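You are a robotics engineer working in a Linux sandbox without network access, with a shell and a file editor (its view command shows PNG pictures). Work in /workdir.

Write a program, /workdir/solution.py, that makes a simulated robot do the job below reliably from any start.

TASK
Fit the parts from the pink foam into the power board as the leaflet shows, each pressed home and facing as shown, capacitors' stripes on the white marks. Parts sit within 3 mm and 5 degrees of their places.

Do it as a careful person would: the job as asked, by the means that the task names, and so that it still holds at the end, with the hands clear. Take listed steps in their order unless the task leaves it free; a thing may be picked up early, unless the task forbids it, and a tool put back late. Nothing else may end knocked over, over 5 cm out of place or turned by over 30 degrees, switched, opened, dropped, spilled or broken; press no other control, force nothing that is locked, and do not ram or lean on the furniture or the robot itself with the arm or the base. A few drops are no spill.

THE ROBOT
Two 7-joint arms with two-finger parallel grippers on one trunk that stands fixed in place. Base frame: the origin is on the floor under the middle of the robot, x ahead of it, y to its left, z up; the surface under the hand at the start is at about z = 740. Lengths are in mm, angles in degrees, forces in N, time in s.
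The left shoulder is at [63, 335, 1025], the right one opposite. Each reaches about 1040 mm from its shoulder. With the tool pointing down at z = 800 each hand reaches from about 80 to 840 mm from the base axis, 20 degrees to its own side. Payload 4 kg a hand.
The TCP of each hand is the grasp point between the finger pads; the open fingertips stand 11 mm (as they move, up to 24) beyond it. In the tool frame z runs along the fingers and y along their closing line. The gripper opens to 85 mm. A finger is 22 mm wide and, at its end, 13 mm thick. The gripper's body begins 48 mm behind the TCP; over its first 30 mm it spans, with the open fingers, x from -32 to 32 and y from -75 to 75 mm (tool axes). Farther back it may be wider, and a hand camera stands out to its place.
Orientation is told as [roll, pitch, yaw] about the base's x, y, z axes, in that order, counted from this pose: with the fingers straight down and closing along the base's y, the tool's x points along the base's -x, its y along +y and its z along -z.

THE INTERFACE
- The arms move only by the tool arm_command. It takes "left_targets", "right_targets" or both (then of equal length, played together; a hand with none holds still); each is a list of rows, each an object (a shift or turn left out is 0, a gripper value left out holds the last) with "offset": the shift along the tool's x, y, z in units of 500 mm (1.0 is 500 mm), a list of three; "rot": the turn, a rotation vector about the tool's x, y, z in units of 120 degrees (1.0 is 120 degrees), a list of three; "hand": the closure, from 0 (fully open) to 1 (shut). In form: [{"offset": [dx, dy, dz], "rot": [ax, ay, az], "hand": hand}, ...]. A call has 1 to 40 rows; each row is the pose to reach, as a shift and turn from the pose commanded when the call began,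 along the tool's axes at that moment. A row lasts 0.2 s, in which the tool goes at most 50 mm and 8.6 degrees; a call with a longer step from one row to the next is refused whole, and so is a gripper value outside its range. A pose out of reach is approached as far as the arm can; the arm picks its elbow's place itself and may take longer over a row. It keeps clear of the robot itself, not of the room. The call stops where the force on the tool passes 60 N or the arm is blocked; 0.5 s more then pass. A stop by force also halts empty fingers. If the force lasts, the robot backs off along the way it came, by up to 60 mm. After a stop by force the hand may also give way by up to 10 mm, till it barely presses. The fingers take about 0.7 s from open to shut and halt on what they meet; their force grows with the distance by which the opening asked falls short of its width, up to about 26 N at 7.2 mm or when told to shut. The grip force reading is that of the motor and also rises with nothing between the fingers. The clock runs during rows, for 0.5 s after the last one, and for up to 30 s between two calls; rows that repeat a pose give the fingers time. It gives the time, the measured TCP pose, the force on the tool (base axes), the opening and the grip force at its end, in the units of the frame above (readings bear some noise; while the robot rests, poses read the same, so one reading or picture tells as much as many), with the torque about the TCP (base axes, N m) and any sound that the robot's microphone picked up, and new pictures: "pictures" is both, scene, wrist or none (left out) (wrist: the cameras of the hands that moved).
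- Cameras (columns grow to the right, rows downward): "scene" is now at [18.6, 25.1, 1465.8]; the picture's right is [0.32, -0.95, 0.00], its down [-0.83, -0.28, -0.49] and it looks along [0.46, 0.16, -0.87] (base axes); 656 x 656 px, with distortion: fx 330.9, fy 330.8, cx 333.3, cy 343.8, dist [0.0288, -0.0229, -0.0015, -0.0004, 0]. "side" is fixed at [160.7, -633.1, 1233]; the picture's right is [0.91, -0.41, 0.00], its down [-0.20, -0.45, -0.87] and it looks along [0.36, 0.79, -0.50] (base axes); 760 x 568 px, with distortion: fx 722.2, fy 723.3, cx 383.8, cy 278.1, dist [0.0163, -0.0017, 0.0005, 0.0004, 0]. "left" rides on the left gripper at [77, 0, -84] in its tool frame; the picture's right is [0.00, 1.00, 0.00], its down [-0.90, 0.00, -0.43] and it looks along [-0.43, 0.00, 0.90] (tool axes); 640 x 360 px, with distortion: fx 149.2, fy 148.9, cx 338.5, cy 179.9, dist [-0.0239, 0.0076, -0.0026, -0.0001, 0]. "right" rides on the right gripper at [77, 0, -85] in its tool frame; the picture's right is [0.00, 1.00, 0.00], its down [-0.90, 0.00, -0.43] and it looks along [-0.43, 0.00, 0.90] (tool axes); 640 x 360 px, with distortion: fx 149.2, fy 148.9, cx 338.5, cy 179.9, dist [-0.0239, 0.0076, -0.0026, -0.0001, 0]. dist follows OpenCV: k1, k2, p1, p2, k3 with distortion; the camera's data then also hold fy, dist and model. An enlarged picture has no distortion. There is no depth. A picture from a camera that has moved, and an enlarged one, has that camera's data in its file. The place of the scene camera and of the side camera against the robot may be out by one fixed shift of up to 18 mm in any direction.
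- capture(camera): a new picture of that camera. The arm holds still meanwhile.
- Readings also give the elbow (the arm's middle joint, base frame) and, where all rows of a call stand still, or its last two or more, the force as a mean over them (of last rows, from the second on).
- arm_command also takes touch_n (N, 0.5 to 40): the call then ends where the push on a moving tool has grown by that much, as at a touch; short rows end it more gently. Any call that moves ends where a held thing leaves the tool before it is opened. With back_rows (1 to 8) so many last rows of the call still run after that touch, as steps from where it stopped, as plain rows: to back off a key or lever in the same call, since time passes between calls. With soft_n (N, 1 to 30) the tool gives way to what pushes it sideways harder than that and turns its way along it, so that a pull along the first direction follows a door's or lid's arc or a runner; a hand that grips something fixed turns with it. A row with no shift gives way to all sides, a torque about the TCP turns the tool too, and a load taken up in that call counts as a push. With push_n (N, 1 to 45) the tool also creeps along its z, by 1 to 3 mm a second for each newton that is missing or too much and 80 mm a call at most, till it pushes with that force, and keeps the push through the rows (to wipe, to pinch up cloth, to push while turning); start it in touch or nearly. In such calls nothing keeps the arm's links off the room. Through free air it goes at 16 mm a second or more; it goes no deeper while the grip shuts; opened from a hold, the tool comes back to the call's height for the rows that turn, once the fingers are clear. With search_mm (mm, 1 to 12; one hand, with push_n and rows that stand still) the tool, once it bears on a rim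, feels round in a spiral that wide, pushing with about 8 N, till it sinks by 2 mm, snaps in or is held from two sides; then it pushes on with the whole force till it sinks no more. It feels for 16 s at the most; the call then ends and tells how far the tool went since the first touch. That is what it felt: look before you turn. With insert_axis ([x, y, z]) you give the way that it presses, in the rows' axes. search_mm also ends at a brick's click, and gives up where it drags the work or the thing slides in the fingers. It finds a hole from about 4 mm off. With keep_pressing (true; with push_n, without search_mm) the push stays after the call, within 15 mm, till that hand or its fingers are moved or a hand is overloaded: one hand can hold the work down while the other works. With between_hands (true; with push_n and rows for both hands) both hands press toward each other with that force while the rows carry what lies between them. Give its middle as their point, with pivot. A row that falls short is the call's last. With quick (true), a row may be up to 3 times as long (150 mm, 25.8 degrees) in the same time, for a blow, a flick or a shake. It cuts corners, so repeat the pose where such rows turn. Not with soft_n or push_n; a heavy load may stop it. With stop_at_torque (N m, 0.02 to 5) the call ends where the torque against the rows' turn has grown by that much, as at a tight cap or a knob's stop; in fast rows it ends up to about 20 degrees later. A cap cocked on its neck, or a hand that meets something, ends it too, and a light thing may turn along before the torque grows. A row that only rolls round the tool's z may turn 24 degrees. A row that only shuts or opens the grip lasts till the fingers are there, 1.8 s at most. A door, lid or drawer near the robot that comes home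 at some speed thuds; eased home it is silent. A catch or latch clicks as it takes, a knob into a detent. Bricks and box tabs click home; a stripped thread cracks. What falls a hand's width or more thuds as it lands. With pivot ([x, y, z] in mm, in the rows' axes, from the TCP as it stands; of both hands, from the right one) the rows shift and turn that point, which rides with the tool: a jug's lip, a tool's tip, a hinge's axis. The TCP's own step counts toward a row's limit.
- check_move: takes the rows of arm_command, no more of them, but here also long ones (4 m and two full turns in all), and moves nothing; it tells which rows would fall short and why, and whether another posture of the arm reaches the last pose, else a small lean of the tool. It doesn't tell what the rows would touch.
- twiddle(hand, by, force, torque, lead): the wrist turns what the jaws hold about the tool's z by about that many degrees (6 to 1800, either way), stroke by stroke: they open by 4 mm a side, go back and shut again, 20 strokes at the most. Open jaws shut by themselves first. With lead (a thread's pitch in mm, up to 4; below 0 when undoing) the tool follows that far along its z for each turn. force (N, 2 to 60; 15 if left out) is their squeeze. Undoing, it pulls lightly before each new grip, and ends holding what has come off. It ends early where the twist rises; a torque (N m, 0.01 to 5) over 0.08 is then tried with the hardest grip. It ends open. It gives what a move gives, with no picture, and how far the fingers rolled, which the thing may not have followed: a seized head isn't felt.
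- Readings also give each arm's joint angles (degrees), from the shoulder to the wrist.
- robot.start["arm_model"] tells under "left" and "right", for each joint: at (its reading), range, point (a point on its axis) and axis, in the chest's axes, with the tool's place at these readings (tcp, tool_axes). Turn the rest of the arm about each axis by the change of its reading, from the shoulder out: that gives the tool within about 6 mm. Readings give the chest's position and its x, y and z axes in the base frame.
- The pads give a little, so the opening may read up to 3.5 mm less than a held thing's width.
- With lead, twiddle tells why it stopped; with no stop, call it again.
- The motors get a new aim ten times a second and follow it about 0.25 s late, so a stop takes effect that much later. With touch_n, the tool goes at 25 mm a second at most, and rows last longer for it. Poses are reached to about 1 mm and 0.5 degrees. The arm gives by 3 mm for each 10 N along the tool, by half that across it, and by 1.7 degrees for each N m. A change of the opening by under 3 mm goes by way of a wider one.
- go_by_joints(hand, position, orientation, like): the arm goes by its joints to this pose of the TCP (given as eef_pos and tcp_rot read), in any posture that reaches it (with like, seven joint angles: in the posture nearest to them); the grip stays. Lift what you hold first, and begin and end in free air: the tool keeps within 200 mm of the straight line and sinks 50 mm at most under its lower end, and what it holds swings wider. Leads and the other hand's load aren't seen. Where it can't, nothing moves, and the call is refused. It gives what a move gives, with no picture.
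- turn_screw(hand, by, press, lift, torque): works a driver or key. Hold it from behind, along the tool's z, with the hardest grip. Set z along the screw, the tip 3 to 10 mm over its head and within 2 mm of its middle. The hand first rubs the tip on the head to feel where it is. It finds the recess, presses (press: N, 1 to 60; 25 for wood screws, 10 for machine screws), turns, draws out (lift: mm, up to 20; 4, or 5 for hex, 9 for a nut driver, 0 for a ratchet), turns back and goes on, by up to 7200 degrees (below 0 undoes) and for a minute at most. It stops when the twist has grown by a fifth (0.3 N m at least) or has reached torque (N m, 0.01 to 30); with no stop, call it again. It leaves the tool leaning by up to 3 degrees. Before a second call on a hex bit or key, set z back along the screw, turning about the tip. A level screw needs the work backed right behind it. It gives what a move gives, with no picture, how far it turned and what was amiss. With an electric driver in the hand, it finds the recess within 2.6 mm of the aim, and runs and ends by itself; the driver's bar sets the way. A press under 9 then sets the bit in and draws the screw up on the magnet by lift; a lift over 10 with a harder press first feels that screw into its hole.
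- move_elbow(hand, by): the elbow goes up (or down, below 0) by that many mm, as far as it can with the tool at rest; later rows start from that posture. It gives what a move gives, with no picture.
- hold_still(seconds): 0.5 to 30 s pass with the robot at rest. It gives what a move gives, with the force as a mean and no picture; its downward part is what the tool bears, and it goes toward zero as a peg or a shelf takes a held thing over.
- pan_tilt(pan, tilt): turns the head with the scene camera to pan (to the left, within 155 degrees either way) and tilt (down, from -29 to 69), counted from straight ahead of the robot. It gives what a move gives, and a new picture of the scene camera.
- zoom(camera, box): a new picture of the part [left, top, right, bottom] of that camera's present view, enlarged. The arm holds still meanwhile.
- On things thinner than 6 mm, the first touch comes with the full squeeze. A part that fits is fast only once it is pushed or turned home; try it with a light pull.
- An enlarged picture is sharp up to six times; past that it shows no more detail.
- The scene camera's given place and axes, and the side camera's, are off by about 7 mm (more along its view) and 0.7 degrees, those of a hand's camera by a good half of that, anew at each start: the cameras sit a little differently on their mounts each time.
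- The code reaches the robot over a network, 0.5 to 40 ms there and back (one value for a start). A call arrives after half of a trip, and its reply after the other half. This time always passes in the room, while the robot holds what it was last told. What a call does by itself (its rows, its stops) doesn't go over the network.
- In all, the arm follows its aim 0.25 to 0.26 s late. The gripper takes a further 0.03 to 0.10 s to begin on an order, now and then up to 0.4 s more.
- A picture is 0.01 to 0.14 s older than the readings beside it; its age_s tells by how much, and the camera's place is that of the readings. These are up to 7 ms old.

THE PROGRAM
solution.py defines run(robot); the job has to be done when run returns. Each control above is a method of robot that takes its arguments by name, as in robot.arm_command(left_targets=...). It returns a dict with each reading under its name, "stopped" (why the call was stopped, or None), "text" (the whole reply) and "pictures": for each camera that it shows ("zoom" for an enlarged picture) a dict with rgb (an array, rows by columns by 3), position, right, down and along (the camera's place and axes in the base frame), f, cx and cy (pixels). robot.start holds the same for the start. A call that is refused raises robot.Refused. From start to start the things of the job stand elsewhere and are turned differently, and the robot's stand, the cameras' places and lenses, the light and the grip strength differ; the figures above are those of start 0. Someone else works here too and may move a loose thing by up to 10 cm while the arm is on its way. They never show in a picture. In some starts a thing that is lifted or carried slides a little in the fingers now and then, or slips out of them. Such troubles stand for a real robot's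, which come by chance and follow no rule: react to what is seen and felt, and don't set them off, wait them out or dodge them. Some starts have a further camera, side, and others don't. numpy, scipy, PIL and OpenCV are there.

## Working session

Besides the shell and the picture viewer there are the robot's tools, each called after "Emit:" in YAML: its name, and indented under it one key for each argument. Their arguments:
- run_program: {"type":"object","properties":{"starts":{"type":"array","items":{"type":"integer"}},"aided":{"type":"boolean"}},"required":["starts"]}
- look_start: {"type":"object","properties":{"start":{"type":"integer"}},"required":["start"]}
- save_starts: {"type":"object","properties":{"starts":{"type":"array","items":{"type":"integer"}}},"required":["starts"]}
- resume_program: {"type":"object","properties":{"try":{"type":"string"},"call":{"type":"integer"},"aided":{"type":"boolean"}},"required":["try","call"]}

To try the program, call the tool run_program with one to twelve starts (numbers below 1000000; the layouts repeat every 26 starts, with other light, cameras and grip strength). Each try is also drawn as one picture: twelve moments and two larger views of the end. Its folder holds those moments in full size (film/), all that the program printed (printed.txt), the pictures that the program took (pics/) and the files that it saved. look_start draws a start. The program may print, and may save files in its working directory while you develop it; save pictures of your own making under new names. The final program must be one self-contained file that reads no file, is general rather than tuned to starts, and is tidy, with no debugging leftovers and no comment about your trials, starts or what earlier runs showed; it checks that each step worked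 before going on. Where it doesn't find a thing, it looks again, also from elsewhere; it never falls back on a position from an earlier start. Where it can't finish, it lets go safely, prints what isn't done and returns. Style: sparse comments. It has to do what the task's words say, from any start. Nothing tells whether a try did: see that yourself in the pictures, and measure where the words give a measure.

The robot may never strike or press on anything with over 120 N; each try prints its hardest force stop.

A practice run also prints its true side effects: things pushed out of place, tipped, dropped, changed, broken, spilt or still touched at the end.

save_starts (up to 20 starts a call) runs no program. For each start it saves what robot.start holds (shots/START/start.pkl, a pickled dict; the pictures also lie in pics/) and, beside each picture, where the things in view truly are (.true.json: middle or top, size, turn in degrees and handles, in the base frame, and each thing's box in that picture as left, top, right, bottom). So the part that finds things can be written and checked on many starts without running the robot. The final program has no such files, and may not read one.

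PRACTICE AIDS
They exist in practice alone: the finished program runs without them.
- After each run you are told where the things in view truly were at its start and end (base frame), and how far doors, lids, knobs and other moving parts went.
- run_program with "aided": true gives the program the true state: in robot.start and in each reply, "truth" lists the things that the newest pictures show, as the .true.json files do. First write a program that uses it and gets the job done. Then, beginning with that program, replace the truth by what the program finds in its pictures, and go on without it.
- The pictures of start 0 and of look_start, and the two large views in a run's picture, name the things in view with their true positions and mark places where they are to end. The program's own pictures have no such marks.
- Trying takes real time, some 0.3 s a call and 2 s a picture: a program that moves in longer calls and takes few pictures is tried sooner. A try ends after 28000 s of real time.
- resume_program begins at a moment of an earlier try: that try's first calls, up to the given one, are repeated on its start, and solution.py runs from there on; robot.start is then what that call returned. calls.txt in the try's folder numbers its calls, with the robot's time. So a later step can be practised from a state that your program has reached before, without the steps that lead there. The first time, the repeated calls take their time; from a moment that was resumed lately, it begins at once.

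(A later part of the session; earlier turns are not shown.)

```bash
cd /workdir && cat src/f_job.py
```

```text
# ---------------------------------------------------------------- the job

SURVEY = {'right': [(40, -250), (-140, -250), (-140, -20), (40, -20)], 'left': [(40, 200), (-140, 200), (-40, 450)]}
CALIBRATION = [(0, 0, 230, 0), (0, -25, 190, 90), (60, 22, 220, -50), (120, 0, 230, 0), (180, 20, 220, -50),
               (90, -25, 190, 90)]
INSPECTION = [(60, 75, 75), (60, -75, 75), (0, 0, 70)]


class Job(Body):
    def __init__(self, robot):
        super().__init__(robot)
        self.doubted, self.troubles = set(), 0

    def ranked(self, options):
        """Options by their cost. After troubles they are shuffled a little, so that a failure is not repeated."""
        options = sorted(options, key=lambda option: option[0])
        ranks = np.arange(len(options)) + 2 * self.troubles * RANDOM.random(len(options))
        return [options[k][1:] for k in np.argsort(ranks)]

    # Finding things

    def find_foam(self, picture):
        for pan, tilt in ((0, 60), (25, 55), (-25, 55), (0, 40), (0, 68)):
            foam = picture and find_face([View(picture, Lens())], pinkish, self.bench.table + FOAM_RISE)
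            if foam:
                return foam
            for arm in self.arms:
                self.park(arm)
            picture = self.robot.pan_tilt(pan=pan, tilt=tilt)['pictures']['scene']
        raise Trouble('the pink foam was not found')

    def vantage(self, arm, eye, yaw=0, pitch=0):
        """Brings a camera to a place, or as near as the arm gets."""
        pose = upright(np.zeros(3), yaw, pitch)
        inward, skyline = unit((arm.chain.shoulder - eye) * [1, 1, 0]), self.bench.skyline()
        for pull, more in itertools.product(range(0, 300, 30), (0, 15, -15)):
            goal = Pose(R=turn(Z, more) @ pose.R)
            goal.p = eye + pull * inward - goal.R @ arm.mount.p
            if self.bench.headroom(goal(self.outline(arm)), skyline) > 0:
                rows, _ = self.path(arm, goal)
                if rows:
                    self.play(arm, rows, 85)
                    return True
        return False

    def circle(self, arm, centre, stands):
        self.park(self.other(arm))
        views = [self.look(arm, centre, 2.6) for yaw, pitch, height, back in stands
                 if self.vantage(arm, centre + height * Z - back * turn(Z, arm.sign * yaw) @ X, arm.sign * yaw, pitch)]
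        if not views:
            raise Trouble(f'the {arm.side} camera found no place to look from')
        return views

    def overview(self, shift):
        views = []
        for arm in (self.right, self.left):
            self.park(self.other(arm))
            for place in SURVEY[arm.side]:
                if self.vantage(arm, self.bench.foam.p + (*place, 300 - FOAM_RISE) + shift):
                    views.append(self.look_wide(arm))
        return views

    def prepare(self, first):
        """Finds the foam and the board, calibrates the cameras on their holes and finds the parts."""
        bench = self.bench
        bench.foam, bench.foam_size = self.find_foam(first and self.robot.start['pictures']['scene'])
        views = self.overview(np.zeros(3) if first else RANDOM.uniform((-60, -60, 0), (40, 150, 40)))
        board = find_face(views, orange, bench.table + BOARD_RISE)
        if not board:
            raise Trouble('the board was not found')
        bench.set_board(board[0])
        close = {}
        for arm, face, ground in ((self.left, bench.board, printed_board), (self.right, bench.foam, pinkish)):
            close[arm] = self.circle(arm, face.p, CALIBRATION)
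            face.p[2] = calibrate(close[arm] + [view for view in views if view.lens is arm.lens], face.p, ground)
        bench.table = (bench.foam.p[2] - FOAM_RISE + bench.board.p[2] - BOARD_RISE) / 2
        bench.place_board(close[self.left], 180)
        self.take_stock(views)

    def take_stock(self, views):
        bench = self.bench
        bench.foam, bench.foam_size = find_face(views, pinkish, bench.foam.p[2]) or (bench.foam, bench.foam_size)
        bench.set_board(bench.board)
        survey = Survey(bench, views)
        survey.find_parts()
        survey.map_obstacles()

    def search_again(self):
        """Looks over the whole bench anew, from somewhat elsewhere."""
        bench, views = self.bench, self.overview(RANDOM.uniform((-40, -60, -50), (20, 60, 0)))
        seen, size = find_face(views, orange, bench.board.p[2]) or (bench.board, BOARD_SIZE)
        twist = wrap(2 * heading(bench.board.R.T @ seen.R[:, np.argmax(size)])) / 2
        moved = np.allclose(sorted(size), sorted(BOARD_SIZE), atol=12) and \
            (abs(twist) > 2 or np.linalg.norm(seen.p - bench.board.p) > 4)
        if moved:
            bench.board = Pose(seen.p, turn(Z, twist) @ bench.board.R)
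        self.take_stock(views)
        if moved:
            bench.place_board(self.circle(self.left, bench.board.p, CALIBRATION[::2]), 6)

    def inspect(self, part, preferred):
        """Looks at a loose part from near by, and improves its pose and those of its neighbours."""
        spot, skyline, points = part.middle, self.bench.skyline(), hand_points(60)
        for arm, tilt, yaw in self.ranked((abs(tilt) + abs(yaw) / 20 + 25 * (arm is not preferred), arm, tilt, yaw)
                                          for arm in self.arms for tilt in (0, 20, -20, 35) for yaw in range(-180, 180, 30)):
            R = turn(unit(np.cross(spot - arm.chain.shoulder, Z)), tilt) @ turn(Z, yaw) @ levelled(arm.aim).R
            poses = [Pose(spot - R @ offset, R) for offset in INSPECTION]
            lacks = [max(-self.bench.headroom(pose(points), skyline), 0) for pose in poses]
            poses = [pose.moved(lack * Z) for pose, lack in zip(poses, lacks)]
            if max(lacks) < 45 and all(map(arm.reaches, poses)):
                rows, q = self.path(arm, poses[0], points=points)
                if rows and arm.route(poses[1:], poses[0], q)[0]:
                    break
        else:
            self.forget(part, 'is out of reach')
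        self.park(self.other(arm))
        views = []
        for pose in poses:
            self.travel(arm, pose, 60)
            views.append(self.look(arm, spot))
        self.raise_elbow(arm)
        self.recognise(part, views)

    def forget(self, part, why):
        self.bench.phantoms.append((part.kind, part.middle))
        self.bench.loose.remove(part)
        raise Lost(f'the {part.kind.name} {why}')

    def recognise(self, part, views):
        bench, kind = self.bench, part.kind
        for other in bench.loose:
            if other is not part and np.linalg.norm(other.middle - part.middle) < kind.radius + other.kind.radius + 25:
                sights = bench.sights(other.kind, views, other.middle, without=other)
                if len(sights) > 1:
                    pose, score = refine(other.kind, sights, other.pose)
                    other.pose = pose if score > 0.15 else other.pose
        centre, best = part.middle, (0,)
        for spot in [centre] + [centre + turn(Z, a) @ (14 * X) for a in range(0, 360, 60)]:
            sights = bench.sights(kind, views, spot, without=part)
            if sights and best[0] < 0.25:
                guesses = [refine(kind, sights, pose) for pose in (part.pose, bench.search(kind, sights, spot))]
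                pose, score, _ = settle(kind, sights, max(guesses, key=lambda guess: guess[1])[0])
                if score > best[0] and not any(Part(kind, pose).overlaps(o) for o in bench.parts if o is not part and o.kind is kind):
                    best = score, pose
        if best[0] < 0.15:
            self.forget(part, 'is not where it was seen')
        part.score, part.pose = best[0], bench.unsunk(kind, best[1])

    # Planning

    def takers(self, index):
        """The arms that can seat a part in a slot, with how awkward that is."""
        spot = self.bench.slot(index).p
        return {arm: arm.strain(spot) + (arm is self.right) / 2 for arm in self.arms
                if arm.reaches(upright(spot + 30 * Z, 0)) and arm.reaches(upright(spot + 90 * Z, 0))}

    def plan(self, part, index=None):
        """The best grasp that an arm can make, or None. Without a slot, the part is only to be moved."""
        takers = {} if index is None else self.takers(index)
        hands = {'fit': takers, 'give': {self.other(arm): cost for arm, cost in takers.items()},
                 'move': {arm: arm.strain(part.middle) / 10 for arm in self.arms}}
        crowds = {arm: 4 * self.bench.plugged(part) * (arm.sign * (self.bench.foam.p - part.middle)[1] > 50) for arm in self.arms}
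        options = [(cost + more + crowds[arm] + 0.2 * self.troubles * RANDOM.random(), role, arm, R)
                   for R in orientations(part) for role, cost in roles(part, R)
                   for arm, more in hands[role].items() if arm.reaches(Pose(part.middle, R).along(-HOVER * Z))]
        obstacles, relief, best = self.bench.obstacles(part), self.bench.relief(part), None
        for cost, role, arm, R in sorted(options, key=lambda option: option[0]):
            if best and cost >= best.cost:
                break
            poor, *place = place_fingers(part, R, role, obstacles)
            if place and self.bench.headroom(place[0](hand_points(place[2], np.s_[9:])), relief) > 8:
                cost += poor + 2.5 * sum(gap < 8 and twist < 20 for gap, twist in map(place[0].gap, part.failed))
                grasp = Grasp(arm, role, part, *place, cost)
                if (not best or cost < best.cost) and self.feasible(grasp, index):
                    best = grasp
        return best

    def feasible(self, grasp, index):
        arm = grasp.arm
        rows, q = self.path(arm, grasp.hover, points=hand_points(max(grasp.opening, arm.width)))
        if rows and arm.route([grasp.pose, grasp.pose.moved((HOVER - 10) * Z)], grasp.hover, q)[0]:
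            return grasp.role != 'fit' or bool(self.seat_poses(arm, index, grasp.hold, grasp.opening, grasp.hover, q))
        return False

    def seat_poses(self, arm, index, hold, opening, start=None, q=None):
        """The poses of a hand that seat its part, the best first. An upright hand has room over any slot."""
        bench, found = self.bench, []
        for spin in (0,) if SLOTS[index][0].faces else (0, 180):
            goal = bench.slot(index) @ Pose(R=turn(Z, spin)) @ hold.inv()
            points = goal(hand_points(opening, step=4))
            if bench.headroom(points, bench.relief(unknown=angle(goal.R[:, 2], -Z) > 12)) > 0:
                rows, end = self.path(arm, goal.moved(HOVER * Z), start, q)
                if rows and arm.route([goal], rows[-1], end)[0]:
                    cramped = bench.headroom(points, bench.relief()) < 0
                    found.append((len(rows) + max(abs(end[6]) - 150, 0) * 3 + 30 * cramped, goal))
        return [goal for _, goal in sorted(found, key=lambda item: item[0])]

    def first_reached(self, arm, options, points=None):
        """Of some poses with their costs, the cheapest that an arm can come down to."""
        other = self.other(arm)
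        for goal, in self.ranked(options):
            if arm.reaches(goal) and arm.reaches(goal.along(-HOVER * Z)):
                rows, q = self.path(arm, goal.moved(HOVER * Z), points=points, beside=other.aim)
                if rows and arm.route([goal], rows[-1], q)[0] and \
                        cdist(arm.chain.links(q), other.chain.links(other.q)).min() > 120:
                    return goal
        return None

    def stations(self):
        """Turns of the two hands' common frame over the foam, with the place where they meet."""
        places = itertools.product((15, 0, 30, -15), (-15, -70, 40))
        return self.ranked((k, turn(Y, lean), self.bench.foam.p + shift * X) for k, (lean, shift) in enumerate(places))

    def clearance(self, centre, clouds):
        """How far a meeting of the hands must be raised."""
        return max(-self.bench.headroom(np.vstack(clouds), self.bench.skyline()), self.bench.table + 70 - centre[2]) + 5

    # Handling

    def pick(self, grasp):
        arm, part, bench = grasp.arm, grasp.part, self.bench
        self.park(self.other(arm))
        self.travel(arm, grasp.hover, grasp.opening)
        sights = bench.sights(part.kind, [self.look(arm, part.middle)], part.middle, without=part)
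        if not sights or refine(part.kind, sights, part.pose, (0.7, 0.7, 0.7, 2, 2, 2), bands=(1.4, 0.8))[1] < 0.3 * part.score:
            part.failed.append(grasp.pose)
            raise Trouble(f'the {part.kind.name} has moved')
        goal = grasp.pose
        part.failed.append(goal)
        depth = fingertip(grasp.width) - grasp.hold(part.kind.skin)[:, 2].min()
        self.line(arm, goal.along(-(depth + 5) * Z))
        self.trim(arm, goal.along(-(depth + 5) * Z), 0.7)
        if self.creep(arm, goal) > 2.5:
            raise Trouble(f'a finger met something beside the {part.kind.name}')
        if arm.aim is arm.pose:
            self.line(arm, arm.aim.along(-0.7 * Z))
        else:
            self.trim(arm, goal, 0.7)
        hold = arm.pose.inv() @ part.pose
        self.grip(arm, 0)
        if abs(arm.width - grasp.width + 0.5) > 2.5:
            self.grip(arm, grasp.opening)
            raise Trouble(f'the fingers did not close on the {part.kind.name} as planned')
        bench.loose.remove(part)
        arm.load, arm.hold, helper = part, seated(part.kind, hold, arm.width), self.other(arm)
        helped = bench.plugged(part) and self.hold_foam(helper, part.middle)
        self.line(arm, arm.aim.moved(12 * Z), step=4 if helped else 6)
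        self.line(arm, arm.aim.moved((HOVER - 22) * Z))
        if helped:
            self.line(helper, helper.aim.moved(HOVER * Z))
            self.park(helper)

    def hold_foam(self, arm, spot):
        """Presses the foam down with shut fingers, against a pull at a spot. Tells whether that could be done."""
        bench, picker, options = self.bench, self.other(arm).aim, []
        half, pull = bench.foam_size / 2, bench.foam.inv()(spot)[:2]
        points, relief = hand_points(0), cv2.dilate(bench.relief(), disc(4))
        for shares in itertools.product(np.linspace(-1, 1, 7), repeat=2):
            place = (half - 22) * shares
            lever = max(*(half - pull) / (half - place), *(half + pull) / (half + place))
            for (side, tilt), yaw in itertools.product(((0, 40), (45, 35), (-45, 35), (0, 15)), (0, 90, -90)):
                R = turn(Z, 90 * arm.sign + side) @ turn(Y, tilt) @ upright(spot, yaw).R
                goal = Pose(bench.foam((*place, 0)), R).along(-fingertip(0) * Z)
                goal = goal.moved((bench.foam.p[2] - goal(points)[:, 2].min()) * Z)
                if lever < 5 and arm.reaches(goal) and bench.headroom(goal(points), relief) > -0.5 and \
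                        min(hand_gap(goal(points[::3]) + rise * Z, picker) for rise in (-35, 0, 30)) > 15:
                    options.append((lever + abs(side) / 50 + abs(yaw) / 300, goal))
        goal = self.first_reached(arm, options, points)
< truncated lines 271-287 >
...ief) * Z)
            drop = goal(hold(part.kind.skin))[:, 2].min() - spot[2]
            options.append((cost / 4 + drop + abs(pitch - level) / 4 + abs(yaw) / 90, goal))
        goal = self.first_reached(arm, options)
        if goal is None:
            raise Trouble(f'there is no place to put the {part.kind.name} down')
        self.travel(arm, goal.moved(HOVER * Z))
        self.line(arm, goal.moved(8 * Z))
        self.creep(arm, goal.moved(-4 * Z), 3)
        self.line(arm, arm.aim.moved(0.6 * Z))
        part.pose, part.failed, arm.load = arm.pose @ hold, [], None
        bench.loose.append(part)
        self.line(arm, arm.aim, arm.width + 4)
        self.grip(arm, arm.width + 10)
        self.line(arm, arm.aim.along(-HOVER * Z))

    def drag(self, part):
        """Draws a part that no grasp can take into the open."""
        options = [(cost + 10 * sum(gap < 8 and twist < 20 for gap, twist in map(start.gap, part.failed)), start)
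                   for cost, start in drags(self.bench, part)]
        for arm in sorted(self.arms, key=lambda arm: arm.strain(part.middle)):
            self.park(self.other(arm))
            start = self.first_reached(arm, options, hand_points(arm.width))
            if start:
                break
        else:
            raise Trouble(f'the {part.kind.name} can be neither gripped nor drawn')
        part.failed.append(start)
        self.travel(arm, start.moved(HOVER * Z), 0)
        self.line(arm, start.moved(8 * Z))
        self.trim(arm, start.moved(8 * Z), 0.7)
        self.creep(arm, start.moved(-3 * Z), 2.5)
        self.line(arm, arm.aim.along(STROKE * Y), step=3, push_n=3)
        part.pose = part.pose.moved(0.7 * STROKE * start.R[:, 1])
        self.line(arm, arm.aim.moved(HOVER * Z))

    def measure(self, arm):
        """Fits the pose of the load in the hand, from both hands' cameras."""
        kind, pose = arm.load.kind, arm.pose @ arm.hold
        centre = pose(kind.middle)
        sights = [Sight(self.look(eye, centre, 5), kind, centre) for eye in self.arms]
        axes = np.c_[np.cross(arm.pose.R[:, 1], pose.R[:, 2]), arm.pose.R[:, 1], pose.R[:, 2]]
        spread, options = np.array([2.5, 0.5, 2.5, 1, 6, 1]), dict(trust=0.03, axes=axes, least_shown=0.4)
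        spread[3::2] = (2, 10) if kind.rolls else (1, 1)
        fit = settle(kind, sights, pose, False, spread=spread, **options)
        if fit[1] < 0.2:
            fit = max(fit, settle(kind, sights, pose, True, spread=2 * spread, **options), key=lambda fit: fit[1])
        if fit[1] < 0.1:
            raise Trouble(f'the {kind.name} was not recognised in the hand')
        arm.hold = arm.pose.inv() @ fit[0]

    def meeting(self, giver, index):
        """Poses of both hands for a hand-over, and the side of the taker's camera."""
        taker, kind, hold = self.other(giver), giver.load.kind, giver.hold
        apart = angle(hold.R[:, 2], -Z)
        for (lean, centre), share in itertools.product(self.stations(), (0.5, 0.35, 0.65)):
            R = lean @ turn(X, taker.sign * share * apart) @ upright(centre, taker.sign * 90).R
            give = Pose(centre - R @ hold(kind.middle), R)
            for side in (1, -1):
                take, width = taking(kind, give @ hold, give.R[:, 1], side)
                rise = self.clearance(centre, [give(self.outline(giver)), take(hand_points(width + 10))]) * Z
                ready = take.moved(rise).along(-HOVER * Z)
                rows, q = self.path(taker, ready, points=hand_points(60), beside=give.moved(rise))
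                if rows and taker.chain.room(q) > 12 and self.can_stand(giver, give.moved(rise)) and \
                        self.seat_poses(taker, index, take.inv() @ give @ hold, width + 6, ready, q):
                    return give.moved(rise), ready, side
        raise Trouble(f'there is no way to hand the {kind.name} over')

    def can_stand(self, arm, pose, beside=None):
        rows, q = self.path(arm, pose, beside=beside)
        return bool(rows) and arm.chain.room(q) > 12

    def hand_over(self, giver, index):
        taker, part = self.other(giver), giver.load
        give, ready, side = self.meeting(giver, index)
        self.travel(giver, give)
        self.travel(taker, ready, 60)
        self.measure(giver)
        pose = giver.pose @ giver.hold
        take, width = taking(part.kind, pose, giver.pose.R[:, 1], side)
        pads = pose.inv()(giver.pose([(x, 0, fingertip(giver.width)) for x in (-PAD, PAD)]))
        free = part.kind.height - pads[:, 2].max()
        if free < 5 or angle(pose.R[:, 2], -giver.pose.R[:, 2]) < 70:
            raise Trouble(f'the {part.kind.name} sits badly in the hand')
        take = take.along(min(free - lip(part.kind) + 0.3, 0) * Z)
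        near = take.along(-(lip(part.kind) + 3) * Z)
        self.line(taker, near, width + 10)
        self.trim(taker, near, 0.7)
        if self.creep(taker, take) > 2:
            raise Trouble(f'the taking hand met something beside the {part.kind.name}')
        self.trim(taker, take, 0.5)
        self.grip(taker, 0)
        if abs(taker.width - width + 0.5) > 2.5:
            self.grip(taker, width + 10)
            raise Trouble(f'the taking hand did not close on the {part.kind.name} as planned')
        taker.load, taker.hold, giver.load = part, seated(part.kind, taker.pose.inv() @ pose, taker.width), None
        self.grip(giver, giver.width + 14)
        self.line(giver, giver.aim.along(-HOVER * Z))
        self.grip(giver, 60)

    def present(self, arm):
        """Shows a hand's load to the other hand's camera."""
        other, kind, hold = self.other(arm), arm.load.kind, arm.hold
        self.park(other)
        for (lean, centre), yaw in itertools.product(self.stations(), (180, 0)):
            R = lean @ turn(X, -45 * arm.sign) @ upright(centre, yaw).R
            show = Pose(centre - R @ hold(kind.middle), R)
            R = lean @ turn(X, 45 * arm.sign) @ upright(centre, 90 * arm.sign).R
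            watch = Pose(centre, R).along((8, 0, -45 - kind.radius))
            rise = self.clearance(centre, [show(self.outline(arm)), watch(hand_points(60))]) * Z
            if self.can_stand(arm, show.moved(rise)) and self.can_stand(other, watch.moved(rise), show.moved(rise)):
                self.travel(arm, show.moved(rise))
                return self.travel(other, watch.moved(rise), 60)
        raise Trouble(f'there is no way to show the {kind.name} to the other hand')

    def check_holes(self, index, view):
        """Shifts the board to where its empty holes are seen. Tells whether they were."""
        bench, spot = self.bench, self.bench.slot(index).p
        holes = bench.board(bench.empty_holes())
        dots = view.on_level(find_dots(view, spot, printed_board), spot[2])
        shift, count = best_shift(holes[np.linalg.norm(holes - spot, axis=1) < 60, :2], dots[:, :2], 3, 0.8)
        if count >= 2:
            bench.set_board(bench.board.moved((*shift, 0)))
        return count >= 2

    def insert(self, arm, index):
        """Sets the load's pins in their holes and pushes. Tells whether the part went in."""
        bench, kind = self.bench, arm.load.kind
        self.line(arm, arm.aim.along(-25 * Z))
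        if arm is self.right:
            self.park(self.left)
        goals = self.seat_poses(arm, index, arm.hold, arm.width + 6)
        if not goals:
            raise Trouble(f'there is no way to seat the {kind.name}')
        seat = bench.board.inv() @ goals[0]
        aside = goals[0].moved((HOVER + 5) * Z - (25 + kind.radius / 2) * levelled(goals[0]).R[:, 0])
        self.travel(arm, aside if self.path(arm, aside)[0] else goals[0].moved(HOVER * Z))
        if not self.check_holes(index, self.look(arm, bench.slot(index).p, 3)) and index not in self.doubted:
            self.doubted.add(index)
            raise Lost(f'the holes for the {kind.name} are not where they were seen')
        goal = bench.board @ seat
        self.travel(arm, goal.moved(HOVER * Z))
        self.line(arm, goal.moved((PIN + 12) * Z))
        if self.creep(arm, goal.moved((PIN + 2.5) * Z)) < 1.5:
            self.trim(arm, goal.moved((PIN + 2.5) * Z), 0.3)
            reply = self.play(arm, [arm.aim] * 3, push_n=15, search_mm=3, insert_axis=(-arm.aim.R[2]).tolist())
            miss = arm.pose.p - goal.p
            if np.linalg.norm(miss[:2]) < 3.5 and miss[2] < (4 if 'snap' in reply['text'] else 1.5):
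                return True
        self.line(arm, arm.aim.moved(HOVER * Z), step=10)
        return False

    def press(self, arm, index):
        """Lets go of the part, presses it home and checks how it stands."""
        bench, part = self.bench, arm.load
        kind, slot, arm.load = part.kind, bench.slot(index), None
        part.pose, bench.fitted[index] = slot, part
        self.grip(arm, arm.width + 6)
        self.line(arm, arm.aim.along(-22 * Z))
        top = Pose(slot((0, 0, kind.height + fingertip(0))), levelled(arm.aim).R)
        self.line(arm, top.moved(9 * Z), 0)
        self.grip(arm, 0)
        self.creep(arm, top.moved(-6 * Z), 12)
        proud = arm.pose.p[2] - top.p[2]
        self.line(arm, top.moved(HOVER * Z), 60)
        if abs(proud + 0.7) > 2 or kind.faces and self.faces_wrong(arm, part):
            bench.loose.append(bench.fitted.pop(index))
            raise Trouble(f'the {kind.name} does not sit as it should')

    def faces_wrong(self, arm, part):
        """Whether two looks agree that a fitted part is turned the wrong way round."""
        views = []
        for shift in (0, -50):
            self.line(arm, arm.aim.along(shift * X))
            views.append(self.look(arm, part.middle, 5))
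            sights = self.bench.sights(part.kind, views, part.middle, without=part)
            pose, _, margin = settle(part.kind, sights, part.pose, False, 0.02, (1, 1, 1, 1, 1, 3), part.pose.R)
            if differ(part.kind, pose, part.pose) < 90 or margin < 0.01:
                return False
        part.pose = pose
        return True

    # The order of the work

    def choose(self, index):
        """The part to handle next for a slot: one that is in the way there, else one that belongs there."""
        bench, kind = self.bench, SLOTS[index][0]
        room = bench.slot(index)(kind.skin[::5])
        parts = [part for part in bench.loose if part.hull.distance(room).min() < 14] or \
            [part for part in bench.loose if part.kind is kind]
        if not parts:
            bench.phantoms = bench.phantoms[1:]
            raise Lost(f'no {kind.name} was found')
        return min(parts, key=lambda part: 0.3 * len(part.failed) - part.score)

    def fetch(self, index):
        """One try at bringing a part, held by its top, before both cameras. Gives the arm that holds it, if any."""
        part, takers = self.choose(index), self.takers(index)
        if not takers:
            raise Lost('the board is out of reach')
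        taker = min(takers, key=takers.get)
        self.inspect(part, taker if part.pose.R[2, 2] > 0.8 else self.other(taker))
        grasp = self.plan(part, index if part.kind is SLOTS[index][0] else None) or self.make_room(part)
        if grasp is None:
            return self.drag(part)
        self.pick(grasp)
        if grasp.role == 'move':
            return self.put_down(grasp.arm)
        if grasp.role == 'give':
            self.hand_over(grasp.arm, index)
            return self.other(grasp.arm)
        self.present(grasp.arm)
        return grasp.arm

    def make_room(self, part):
        """A grasp that takes a neighbour of the part away, or None."""
        gap = lambda other: part.hull.distance(other.pose(other.kind.skin[::5])).min()
        for other in sorted((other for other in self.bench.loose if other is not part and gap(other) < 16), key=gap):
            if len(other.failed) < 2 and self.plan(other):
                self.inspect(other, self.right)
                return self.plan(other)
        return None

    def fit(self, index):
        arm = self.fetch(index)
        for _ in range(3) if arm else ():
            self.measure(arm)
            if self.insert(arm, index):
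                self.press(arm, index)
                self.troubles = 0
                return
            self.present(arm)
        if arm:
            raise Trouble(f'the {SLOTS[index][0].name} did not go into its holes')

    def let_go(self):
        """Backs the hands off, and lays down what they hold."""
        skyline, together = self.bench.skyline(), np.linalg.norm(self.left.aim.p - self.right.aim.p) < 130
        for arm in sorted(self.arms, key=lambda arm: arm.load is not None):
            if not arm.load:
                self.grip(arm, max(arm.opening, arm.width + 6))
            if together or self.bench.headroom(arm.aim(self.outline(arm)), skyline) < 0:
                self.line(arm, arm.aim.along(-HOVER * Z), touch_n=25)
        for arm in self.arms:
            if arm.load:
                self.put_down(arm)

    def finish_step(self, indices):
        """Fits the parts of one step of the leaflet, and clears up after each trouble."""
        troubled = lost = False
        for _ in range(20 + 5 * len(indices)):
            left = [index for index in indices if index not in self.bench.fitted]
            if not left:
                return
            try:
                if troubled:
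                    self.let_go()
                if lost:
                    self.search_again()
                troubled = lost = False
                self.fit(left[self.troubles // 4 % len(left)])
            except (Trouble, self.robot.Refused) as trouble:
                print('trying again:', trouble)
                self.troubles, troubled = self.troubles + 1, True
                lost = lost or isinstance(trouble, Lost) or self.troubles % 3 == 0
        raise Trouble('a step of the leaflet could not be finished')

    def work(self):
        for attempt in range(4):
            try:
                self.prepare(attempt == 0)
                break
            except (Trouble, self.robot.Refused) as trouble:
                print('looking again:', trouble)
        else:
            raise Trouble('the things of the job were not found')
        numbers = itertools.count()
        for step in STEPS:
            self.finish_step([next(numbers) for _ in step])

    def stand_back(self):
        for action in (self.let_go, lambda: self.park(self.left), lambda: self.park(self.right)):
            try:
                action()
            except (Trouble, self.robot.Refused) as trouble:
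                print('while standing back:', trouble)


def run(robot):
    job = Job(robot)
    try:
        job.work()
    except Trouble as trouble:
        print('stopped:', trouble)
    finally:
        job.stand_back()
    missing = [kind.name for index, (kind, _) in enumerate(SLOTS) if index not in job.bench.fitted]
    print('not fitted: ' + ', '.join(missing) if missing else 'all parts are fitted')
```

```bash
cd /workdir && sed -n 266,292p src/f_job.py; cat src/d_arm.py
```

```text
                goal = goal.moved((bench.foam.p[2] - goal(points)[:, 2].min()) * Z)
                if lever < 5 and arm.reaches(goal) and bench.headroom(goal(points), relief) > -0.5 and \
                        min(hand_gap(goal(points[::3]) + rise * Z, picker) for rise in (-35, 0, 30)) > 15:
                    options.append((lever + abs(side) / 50 + abs(yaw) / 300, goal))
        goal = self.first_reached(arm, options, points)
        if goal:
            self.travel(arm, goal.moved(HOVER * Z), 0)
            self.line(arm, goal.moved(8 * Z))
            self.creep(arm, goal.moved(-6 * Z), 8)
        return bool(goal)

    def put_down(self, arm):
        """Lays the load on the foam."""
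        bench, part, hold = self.bench, arm.load, arm.hold
        self.park(self.other(arm))
        down, points, relief, options = resting(part.kind, hold), self.outline(arm), bench.relief(), []
        level = np.degrees(np.arctan2(down[0], down[2]))
        for (cost, spot), pitch, yaw in itertools.product(bench.free_spots([a.chain.shoulder for a in self.arms]),
                                                          np.linspace(0, np.clip(level, -45, 45), 5), range(-180, 180, 30)):
            R = turn(Z, yaw) @ levelled(arm.aim).R @ turn(Y, -pitch)
            goal = Pose(spot - R @ hold(part.kind.middle), R)
            goal = goal.moved(-bench.headroom(goal(points), relief) * Z)
            drop = goal(hold(part.kind.skin))[:, 2].min() - spot[2]
            options.append((cost / 4 + drop + abs(pitch - level) / 4 + abs(yaw) / 90, goal))
        goal = self.first_reached(arm, options)
        if goal is None:
            raise Trouble(f'there is no place to put the {part.kind.name} down')


# ---------------------------------------------------------------- arms

class Chain:
    """The kinematics of one arm."""

    def __init__(self, start, side):
        model = start['arm_model'][side]
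        chest = Pose(start['chest position'], np.array(start['chest axes']).T)
        self.at = np.array(model['at'])
        self.points = chest(model['point'])
        self.axes = unit(model['axis']) @ chest.R.T
        self.tool = chest @ Pose(model['tcp'], Rotation.from_matrix(np.array(model['tool_axes']).T).as_matrix())
        self.limits = np.array(model['range'])
        self.limits[3] += 6, 3
        self.limits[5, 0] = 8
        self.limits[6] += 6, -6
        self.shoulder = self.points[1]

    def forward(self, q):
        R, t, points, axes = np.eye(3), np.zeros(3), [], []
        for point, axis, change in zip(self.points, self.axes, q - self.at):
            points.append(R @ point + t)
            axes.append(R @ axis)
            R = R @ turn(axis, change)
            t = points[-1] - R @ point
        return Pose(t, R) @ self.tool, np.array(points), np.array(axes)

    def follow(self, q, goal):
        """The joints after the least motion to the goal, or None."""
        for _ in range(6):
            pose, points, axes = self.forward(q)
            error = np.r_[(goal.p - pose.p) / 300, np.radians(rotvec(goal.R @ pose.R.T))]
            size = np.linalg.norm(error)
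            if size < 2e-3:
                return q
            J = np.vstack([np.cross(axes, pose.p - points).T / 300, axes.T])
            step = J.T @ np.linalg.solve(J @ J.T + 1e-4 * np.eye(6), error)
            q = q + np.degrees(step) * min(1, 0.5 / np.abs(step).max())
        return None

    def links(self, q):
        """Points along the arm, from the shoulder to the hand."""
        pose, points, _ = self.forward(q)
        joints = [*points[1::2], pose.along(-200 * Z).p]
        return np.vstack([np.linspace(a, b, 7) for a, b in zip(joints, joints[1:])])

    def room(self, q):
        """How far the nearest joint is from its end."""
        return min((q - self.limits[:, 0]).min(), (self.limits[:, 1] - q).min())


def between(a, b, extra_turn=0):
    """Row poses from a to b: a straight line, a turn about the vertical and the least tilt."""
    x, y, z, w = Rotation.from_matrix(b.R @ a.R.T).as_quat()
    yaw = wrap(2 * np.degrees(np.arctan2(z, w)))
    tilt = rotvec(turn(Z, -yaw) @ b.R @ a.R.T)
    yaw += extra_turn
    n = max(np.linalg.norm(b.p - a.p) / 45, np.linalg.norm([*tilt[:2], abs(yaw) + abs(tilt[2])]) / 8)
    n = max(int(np.ceil(n)), 1)
    return [Pose(a.p + (b.p - a.p) * t, turn(Z, yaw * t) @ from_rotvec(tilt * t) @ a.R)
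            for t in np.arange(1, n + 1) / n]


def lifted(pose, level):
    return pose.moved(max(level - pose.p[2], 0) * Z)


def levelled(pose):
    return Pose(pose.p, align(pose.R[:, 2], -Z) @ pose.R)


def hand_gap(points, pose):
    """How far points are from a hand."""
    boxes, seen = hand_boxes(60), pose.inv()(points)[:, None]
    return np.maximum(boxes[..., 0] - seen, seen - boxes[..., 1]).max(-1).min()


class Arm:
    def __init__(self, robot, side):
        self.side, self.chain, self.lens = side, Chain(robot.start, side), Lens()
        self.read(robot.start)
        self.aim, self.opening = self.pose, self.width
        self.camera = robot.start['pictures'][side]
        self.mount = self.pose.inv() @ View(self.camera, self.lens).told
        self.sign = 1 if side == 'left' else -1
        self.home = np.array([480, 560 * self.sign, 970])
        self.load = self.hold = None

    def read(self, reply):
        R = Rotation.from_euler('xyz', reply[self.side + '_tcp_rot'], degrees=True).as_matrix()
        self.pose = Pose(reply[self.side + '_eef_pos'], R @ TOOL_DOWN)
        self.q = np.array(reply[self.side + '_joint angles'])
        self.width, self.force = reply[self.side + '_width'], np.linalg.norm(reply[self.side + '_ft_force'])

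    def reckon(self, goal):
        """The robot's own aim after a move: the goal, but never far from where the hand came to rest."""
        beyond = lambda error, slack: error - unit(error) * min(np.linalg.norm(error), slack)
        return Pose(goal.p + beyond(self.pose.p - goal.p, 1.5), from_rotvec(beyond(rotvec(self.pose.R @ goal.R.T), 0.3)) @ goal.R)

    def stretch(self, pose, mirror=1):
        """The distance of the wrist from the shoulder, or from the other one."""
        return np.linalg.norm(pose.along(-310 * Z).p - self.chain.shoulder * (1, mirror, 1))

    def reaches(self, pose):
        return 250 < self.stretch(pose) < 731 and self.stretch(pose, -1) > 165

    def strain(self, point):
        """How awkward it is to reach straight down to a point."""
        stretch = self.stretch(upright(point + 30 * Z, 0))
        return max(290 - stretch, stretch - 680, 0) / 40

    def route(self, stops, start=None, q=None):
        """Row poses through the stops that keep all joints off their ends, and the last joints."""
        q, start, rows = self.q if q is None else q, start or self.aim, []
        for stop in stops:
            for extra in (0, 360, -360) if self.reaches(stop) and start.gap(stop)[1] > 5 else (0,):
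                leg, joints = between(start, stop, extra), q
                for pose in leg:
                    before, joints = joints, self.chain.follow(joints, pose)
                    if joints is None or np.abs(joints - before).max() > 30 or \
                            self.chain.room(joints) < min(4, self.chain.room(q) - 0.5):
                        break
                else:
                    break
            else:
                return None, None
            rows, q, start = rows + leg + [stop], joints, stop
        return rows, q


class Body:
    """Both arms, and the calls that move them and take their pictures."""

    def __init__(self, robot):
        self.robot, self.bench = robot, Bench()
        self.arms = self.left, self.right = Arm(robot, 'left'), Arm(robot, 'right')

    def note(self, reply):
        for arm in self.arms:
            arm.read(reply)
        return reply

    def play(self, arm, rows, opening=None, **options):
        """Plays row poses. Gives the reply of the last call."""
        if opening is not None:
            arm.opening = min(opening, 85)
        grip = {} if opening is None else {'hand': float(1 - arm.opening / 85)}
        while True:
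            steps = list(itertools.takewhile(lambda step: step.gap(Pose())[1] < 165,
                                             (arm.aim.inv() @ pose for pose in rows[:40])))
            targets = [dict(grip, offset=(step.p / 500).tolist(), rot=(rotvec(step.R) / 120).tolist()) for step in steps]
            reply = self.note(self.robot.arm_command(**{arm.side + '_targets': targets}, **options))
            goal, rows = rows[len(steps) - 1], rows[len(steps):]
            distance, twist = arm.pose.gap(goal)
            hindered = arm.force > 15 or 'out of reach' in reply['text']
            astray = bool(reply['stopped']) or distance > (5 if hindered else 20) or twist > 5
            arm.aim = arm.pose if astray or 'push_n' in options else arm.reckon(goal)
            for holder in self.arms:
                if holder.load and (holder.width < 3 or holder is arm and 'left the tool' in (reply['stopped'] or '')):
                    holder.load = None
                    raise Lost('a part slipped out of the fingers')
            if astray and not options:
                raise Trouble(f"the {arm.side} arm was held up: {reply['stopped']}")
            if astray or not rows:
                return reply

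    def line(self, arm, goal, opening=None, step=45, **options):
        """Moves straight to the goal in rows of at most step mm."""
        start, w = arm.aim, rotvec(goal.R @ arm.aim.R.T)
        n = int(np.ceil(max(start.gap(goal)[0] / step, np.linalg.norm(w) / 8, 1)))
        rows = [Pose(start.p + (goal.p - start.p) * t, from_rotvec(w * t) @ start.R) for t in np.arange(1, n + 1) / n]
        return self.play(arm, rows, opening, **options)

    def creep(self, arm, goal, touch=5):
        """Goes slowly to the goal or to a touch. Gives how far it is short along its way."""
        way = unit(goal.p - arm.aim.p)
        self.line(arm, goal, step=3, touch_n=touch)
        return (goal.p - arm.pose.p) @ way

    def trim(self, arm, goal, tolerance=0.4):
        """Takes out what the friction of the joints leaves over."""
        for _ in range(3):
            error = goal.p - arm.pose.p
            if np.linalg.norm(error) < tolerance or arm.force > 5:
                break
            self.play(arm, [arm.aim.moved(0.8 * error)])
        if np.linalg.norm(goal.p - arm.pose.p) > 3.5:
            raise Trouble(f'the {arm.side} hand did not get to its place')

    def grip(self, arm, opening):
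        self.play(arm, [arm.aim], opening)

    def outline(self, arm, opening=None):
        """Points on a hand and its load, in the tool's frame."""
        points = hand_points(max(arm.width, opening or 0))
        return np.vstack([points, arm.hold(arm.load.kind.skin[::15])]) if arm.load else points

    def path(self, arm, goal, start=None, q=None, points=None, beside=None):
        """Rows to the goal that pass low over everything and clear of a hand beside, and the last joints."""
        if not arm.reaches(goal):
            return None, None
        start, q = start or arm.aim, arm.q if q is None else q
        points, skyline = self.outline(arm) if points is None else points, self.bench.skyline()

        def leg(a, b, joints):
            rows, end = arm.route([b], a, joints)
            if rows is None:
                return None, None
            swept = np.array([pose(np.vstack([np.zeros(3), points])) for pose in [a] + rows])
            swept = np.vstack([swept[:-1] * (1 - t) + swept[1:] * t for t in (0, 1 / 3, 2 / 3)])
            lack = (skyline[self.bench.grid.cells(swept)] - swept[..., 2]).max(1)
            if lack.max() <= 0:
                return rows, end
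            level = (swept[:, 0, 2] + lack)[lack > 0].max()
            return arm.route([lifted(a, level), lifted(b, level), b], a, joints)

        def clear(rows):
            gaps = [hand_gap(pose(points[::3]), beside) for pose in [start] + rows]
            return min(gaps) > min(gaps[0] - 2, gaps[-1] - 2, 20)

        def drawn_in(pose):
            out = (pose.p - arm.chain.shoulder) * [1, 1, 0]
            near = levelled(pose).moved(unit(out) * np.clip(np.linalg.norm(out), 400, 560) - out)
            return lifted(near, near.p[2] - self.bench.headroom(near(points), skyline))

        behind = goal.along(-90 * Z)
        for stops in ([goal], [drawn_in(goal), goal], [drawn_in(start), drawn_in(goal), goal],
                      [behind, goal], [drawn_in(start), behind, goal]):
            rows, joints = [], q
            for a, b in zip([start] + stops, stops):
                more, joints = leg(a, b, joints)
                if more is None:
                    break
                rows += more
            else:
                if beside is None or clear(rows):
                    return rows, joints
        return None, None

    def travel(self, arm, goal, opening=None):
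        other, points = self.other(arm), self.outline(arm, opening)
        rows, _ = self.path(arm, goal, points=points, beside=other.aim)
        if rows is None and not other.load:
            self.park(other)
            rows, _ = self.path(arm, goal, points=points)
        if rows is None:
            raise Trouble(f'the {arm.side} arm found no way')
        self.play(arm, rows, opening)

    def raise_elbow(self, arm):
        _, (_, shoulder, _, elbow, _, wrist, _), _ = arm.chain.forward(arm.q)
        if abs((elbow - shoulder) @ unit(np.cross(wrist - shoulder, Z))) > 60:
            self.note(self.robot.move_elbow(hand=arm.side, by=200))

    def park(self, arm):
        if np.linalg.norm(arm.aim.p - arm.home) < 20:
            return
        swing = heading(arm.home - arm.chain.shoulder) - heading(arm.aim.along(-310 * Z).p - arm.chain.shoulder)
        for more in (0, 45, -45, 90, -90):
            goal = Pose(arm.home, turn(Z, swing + more) @ levelled(arm.aim).R)
            rows, _ = self.path(arm, goal, beside=self.other(arm).aim)
            if rows:
                self.play(arm, rows)
                return self.raise_elbow(arm)
        self.line(arm, Pose(arm.aim.p * [1, 1, 0] + 950 * Z, arm.aim.R), touch_n=20)
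        self.note(self.robot.go_by_joints(hand=arm.side, position=arm.home.tolist(), orientation=[0, 0, 180],
                                          like=[-30 * arm.sign, 25, 0, 90, 0, 65, 0]))
        arm.aim = arm.pose

    def other(self, arm):
        return self.right if arm is self.left else self.left

    def covers(self):
        return [solid.placed(arm.pose) for arm in self.arms for solid in hand_solids(arm.width)]

    def enlarge(self, arm, centre, zoom):
        size = np.array(arm.camera['rgb'].shape[1::-1])
        half = size / zoom / 2
        centre = np.clip(np.array([arm.camera['cx'], arm.camera['cy']]) + arm.camera['f'] * np.array(centre), half, size - half)
        box = np.r_[centre - half, centre + half].astype(int).tolist()
        return self.robot.zoom(camera=arm.side, box=box)['pictures']['zoom']

    def look(self, arm, target, zoom=4):
        seen = (arm.pose @ arm.mount).inv()(target)
        return View(self.enlarge(arm, seen[:2] / seen[2], zoom), arm.lens, self.covers())

    def look_wide(self, arm):
        tiles = [self.enlarge(arm, (u, v), 3.2) for v in (-0.75, -0.05) for u in (-0.63, 0.63)]
        return View(stitch(tiles), arm.lens, self.covers())
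```

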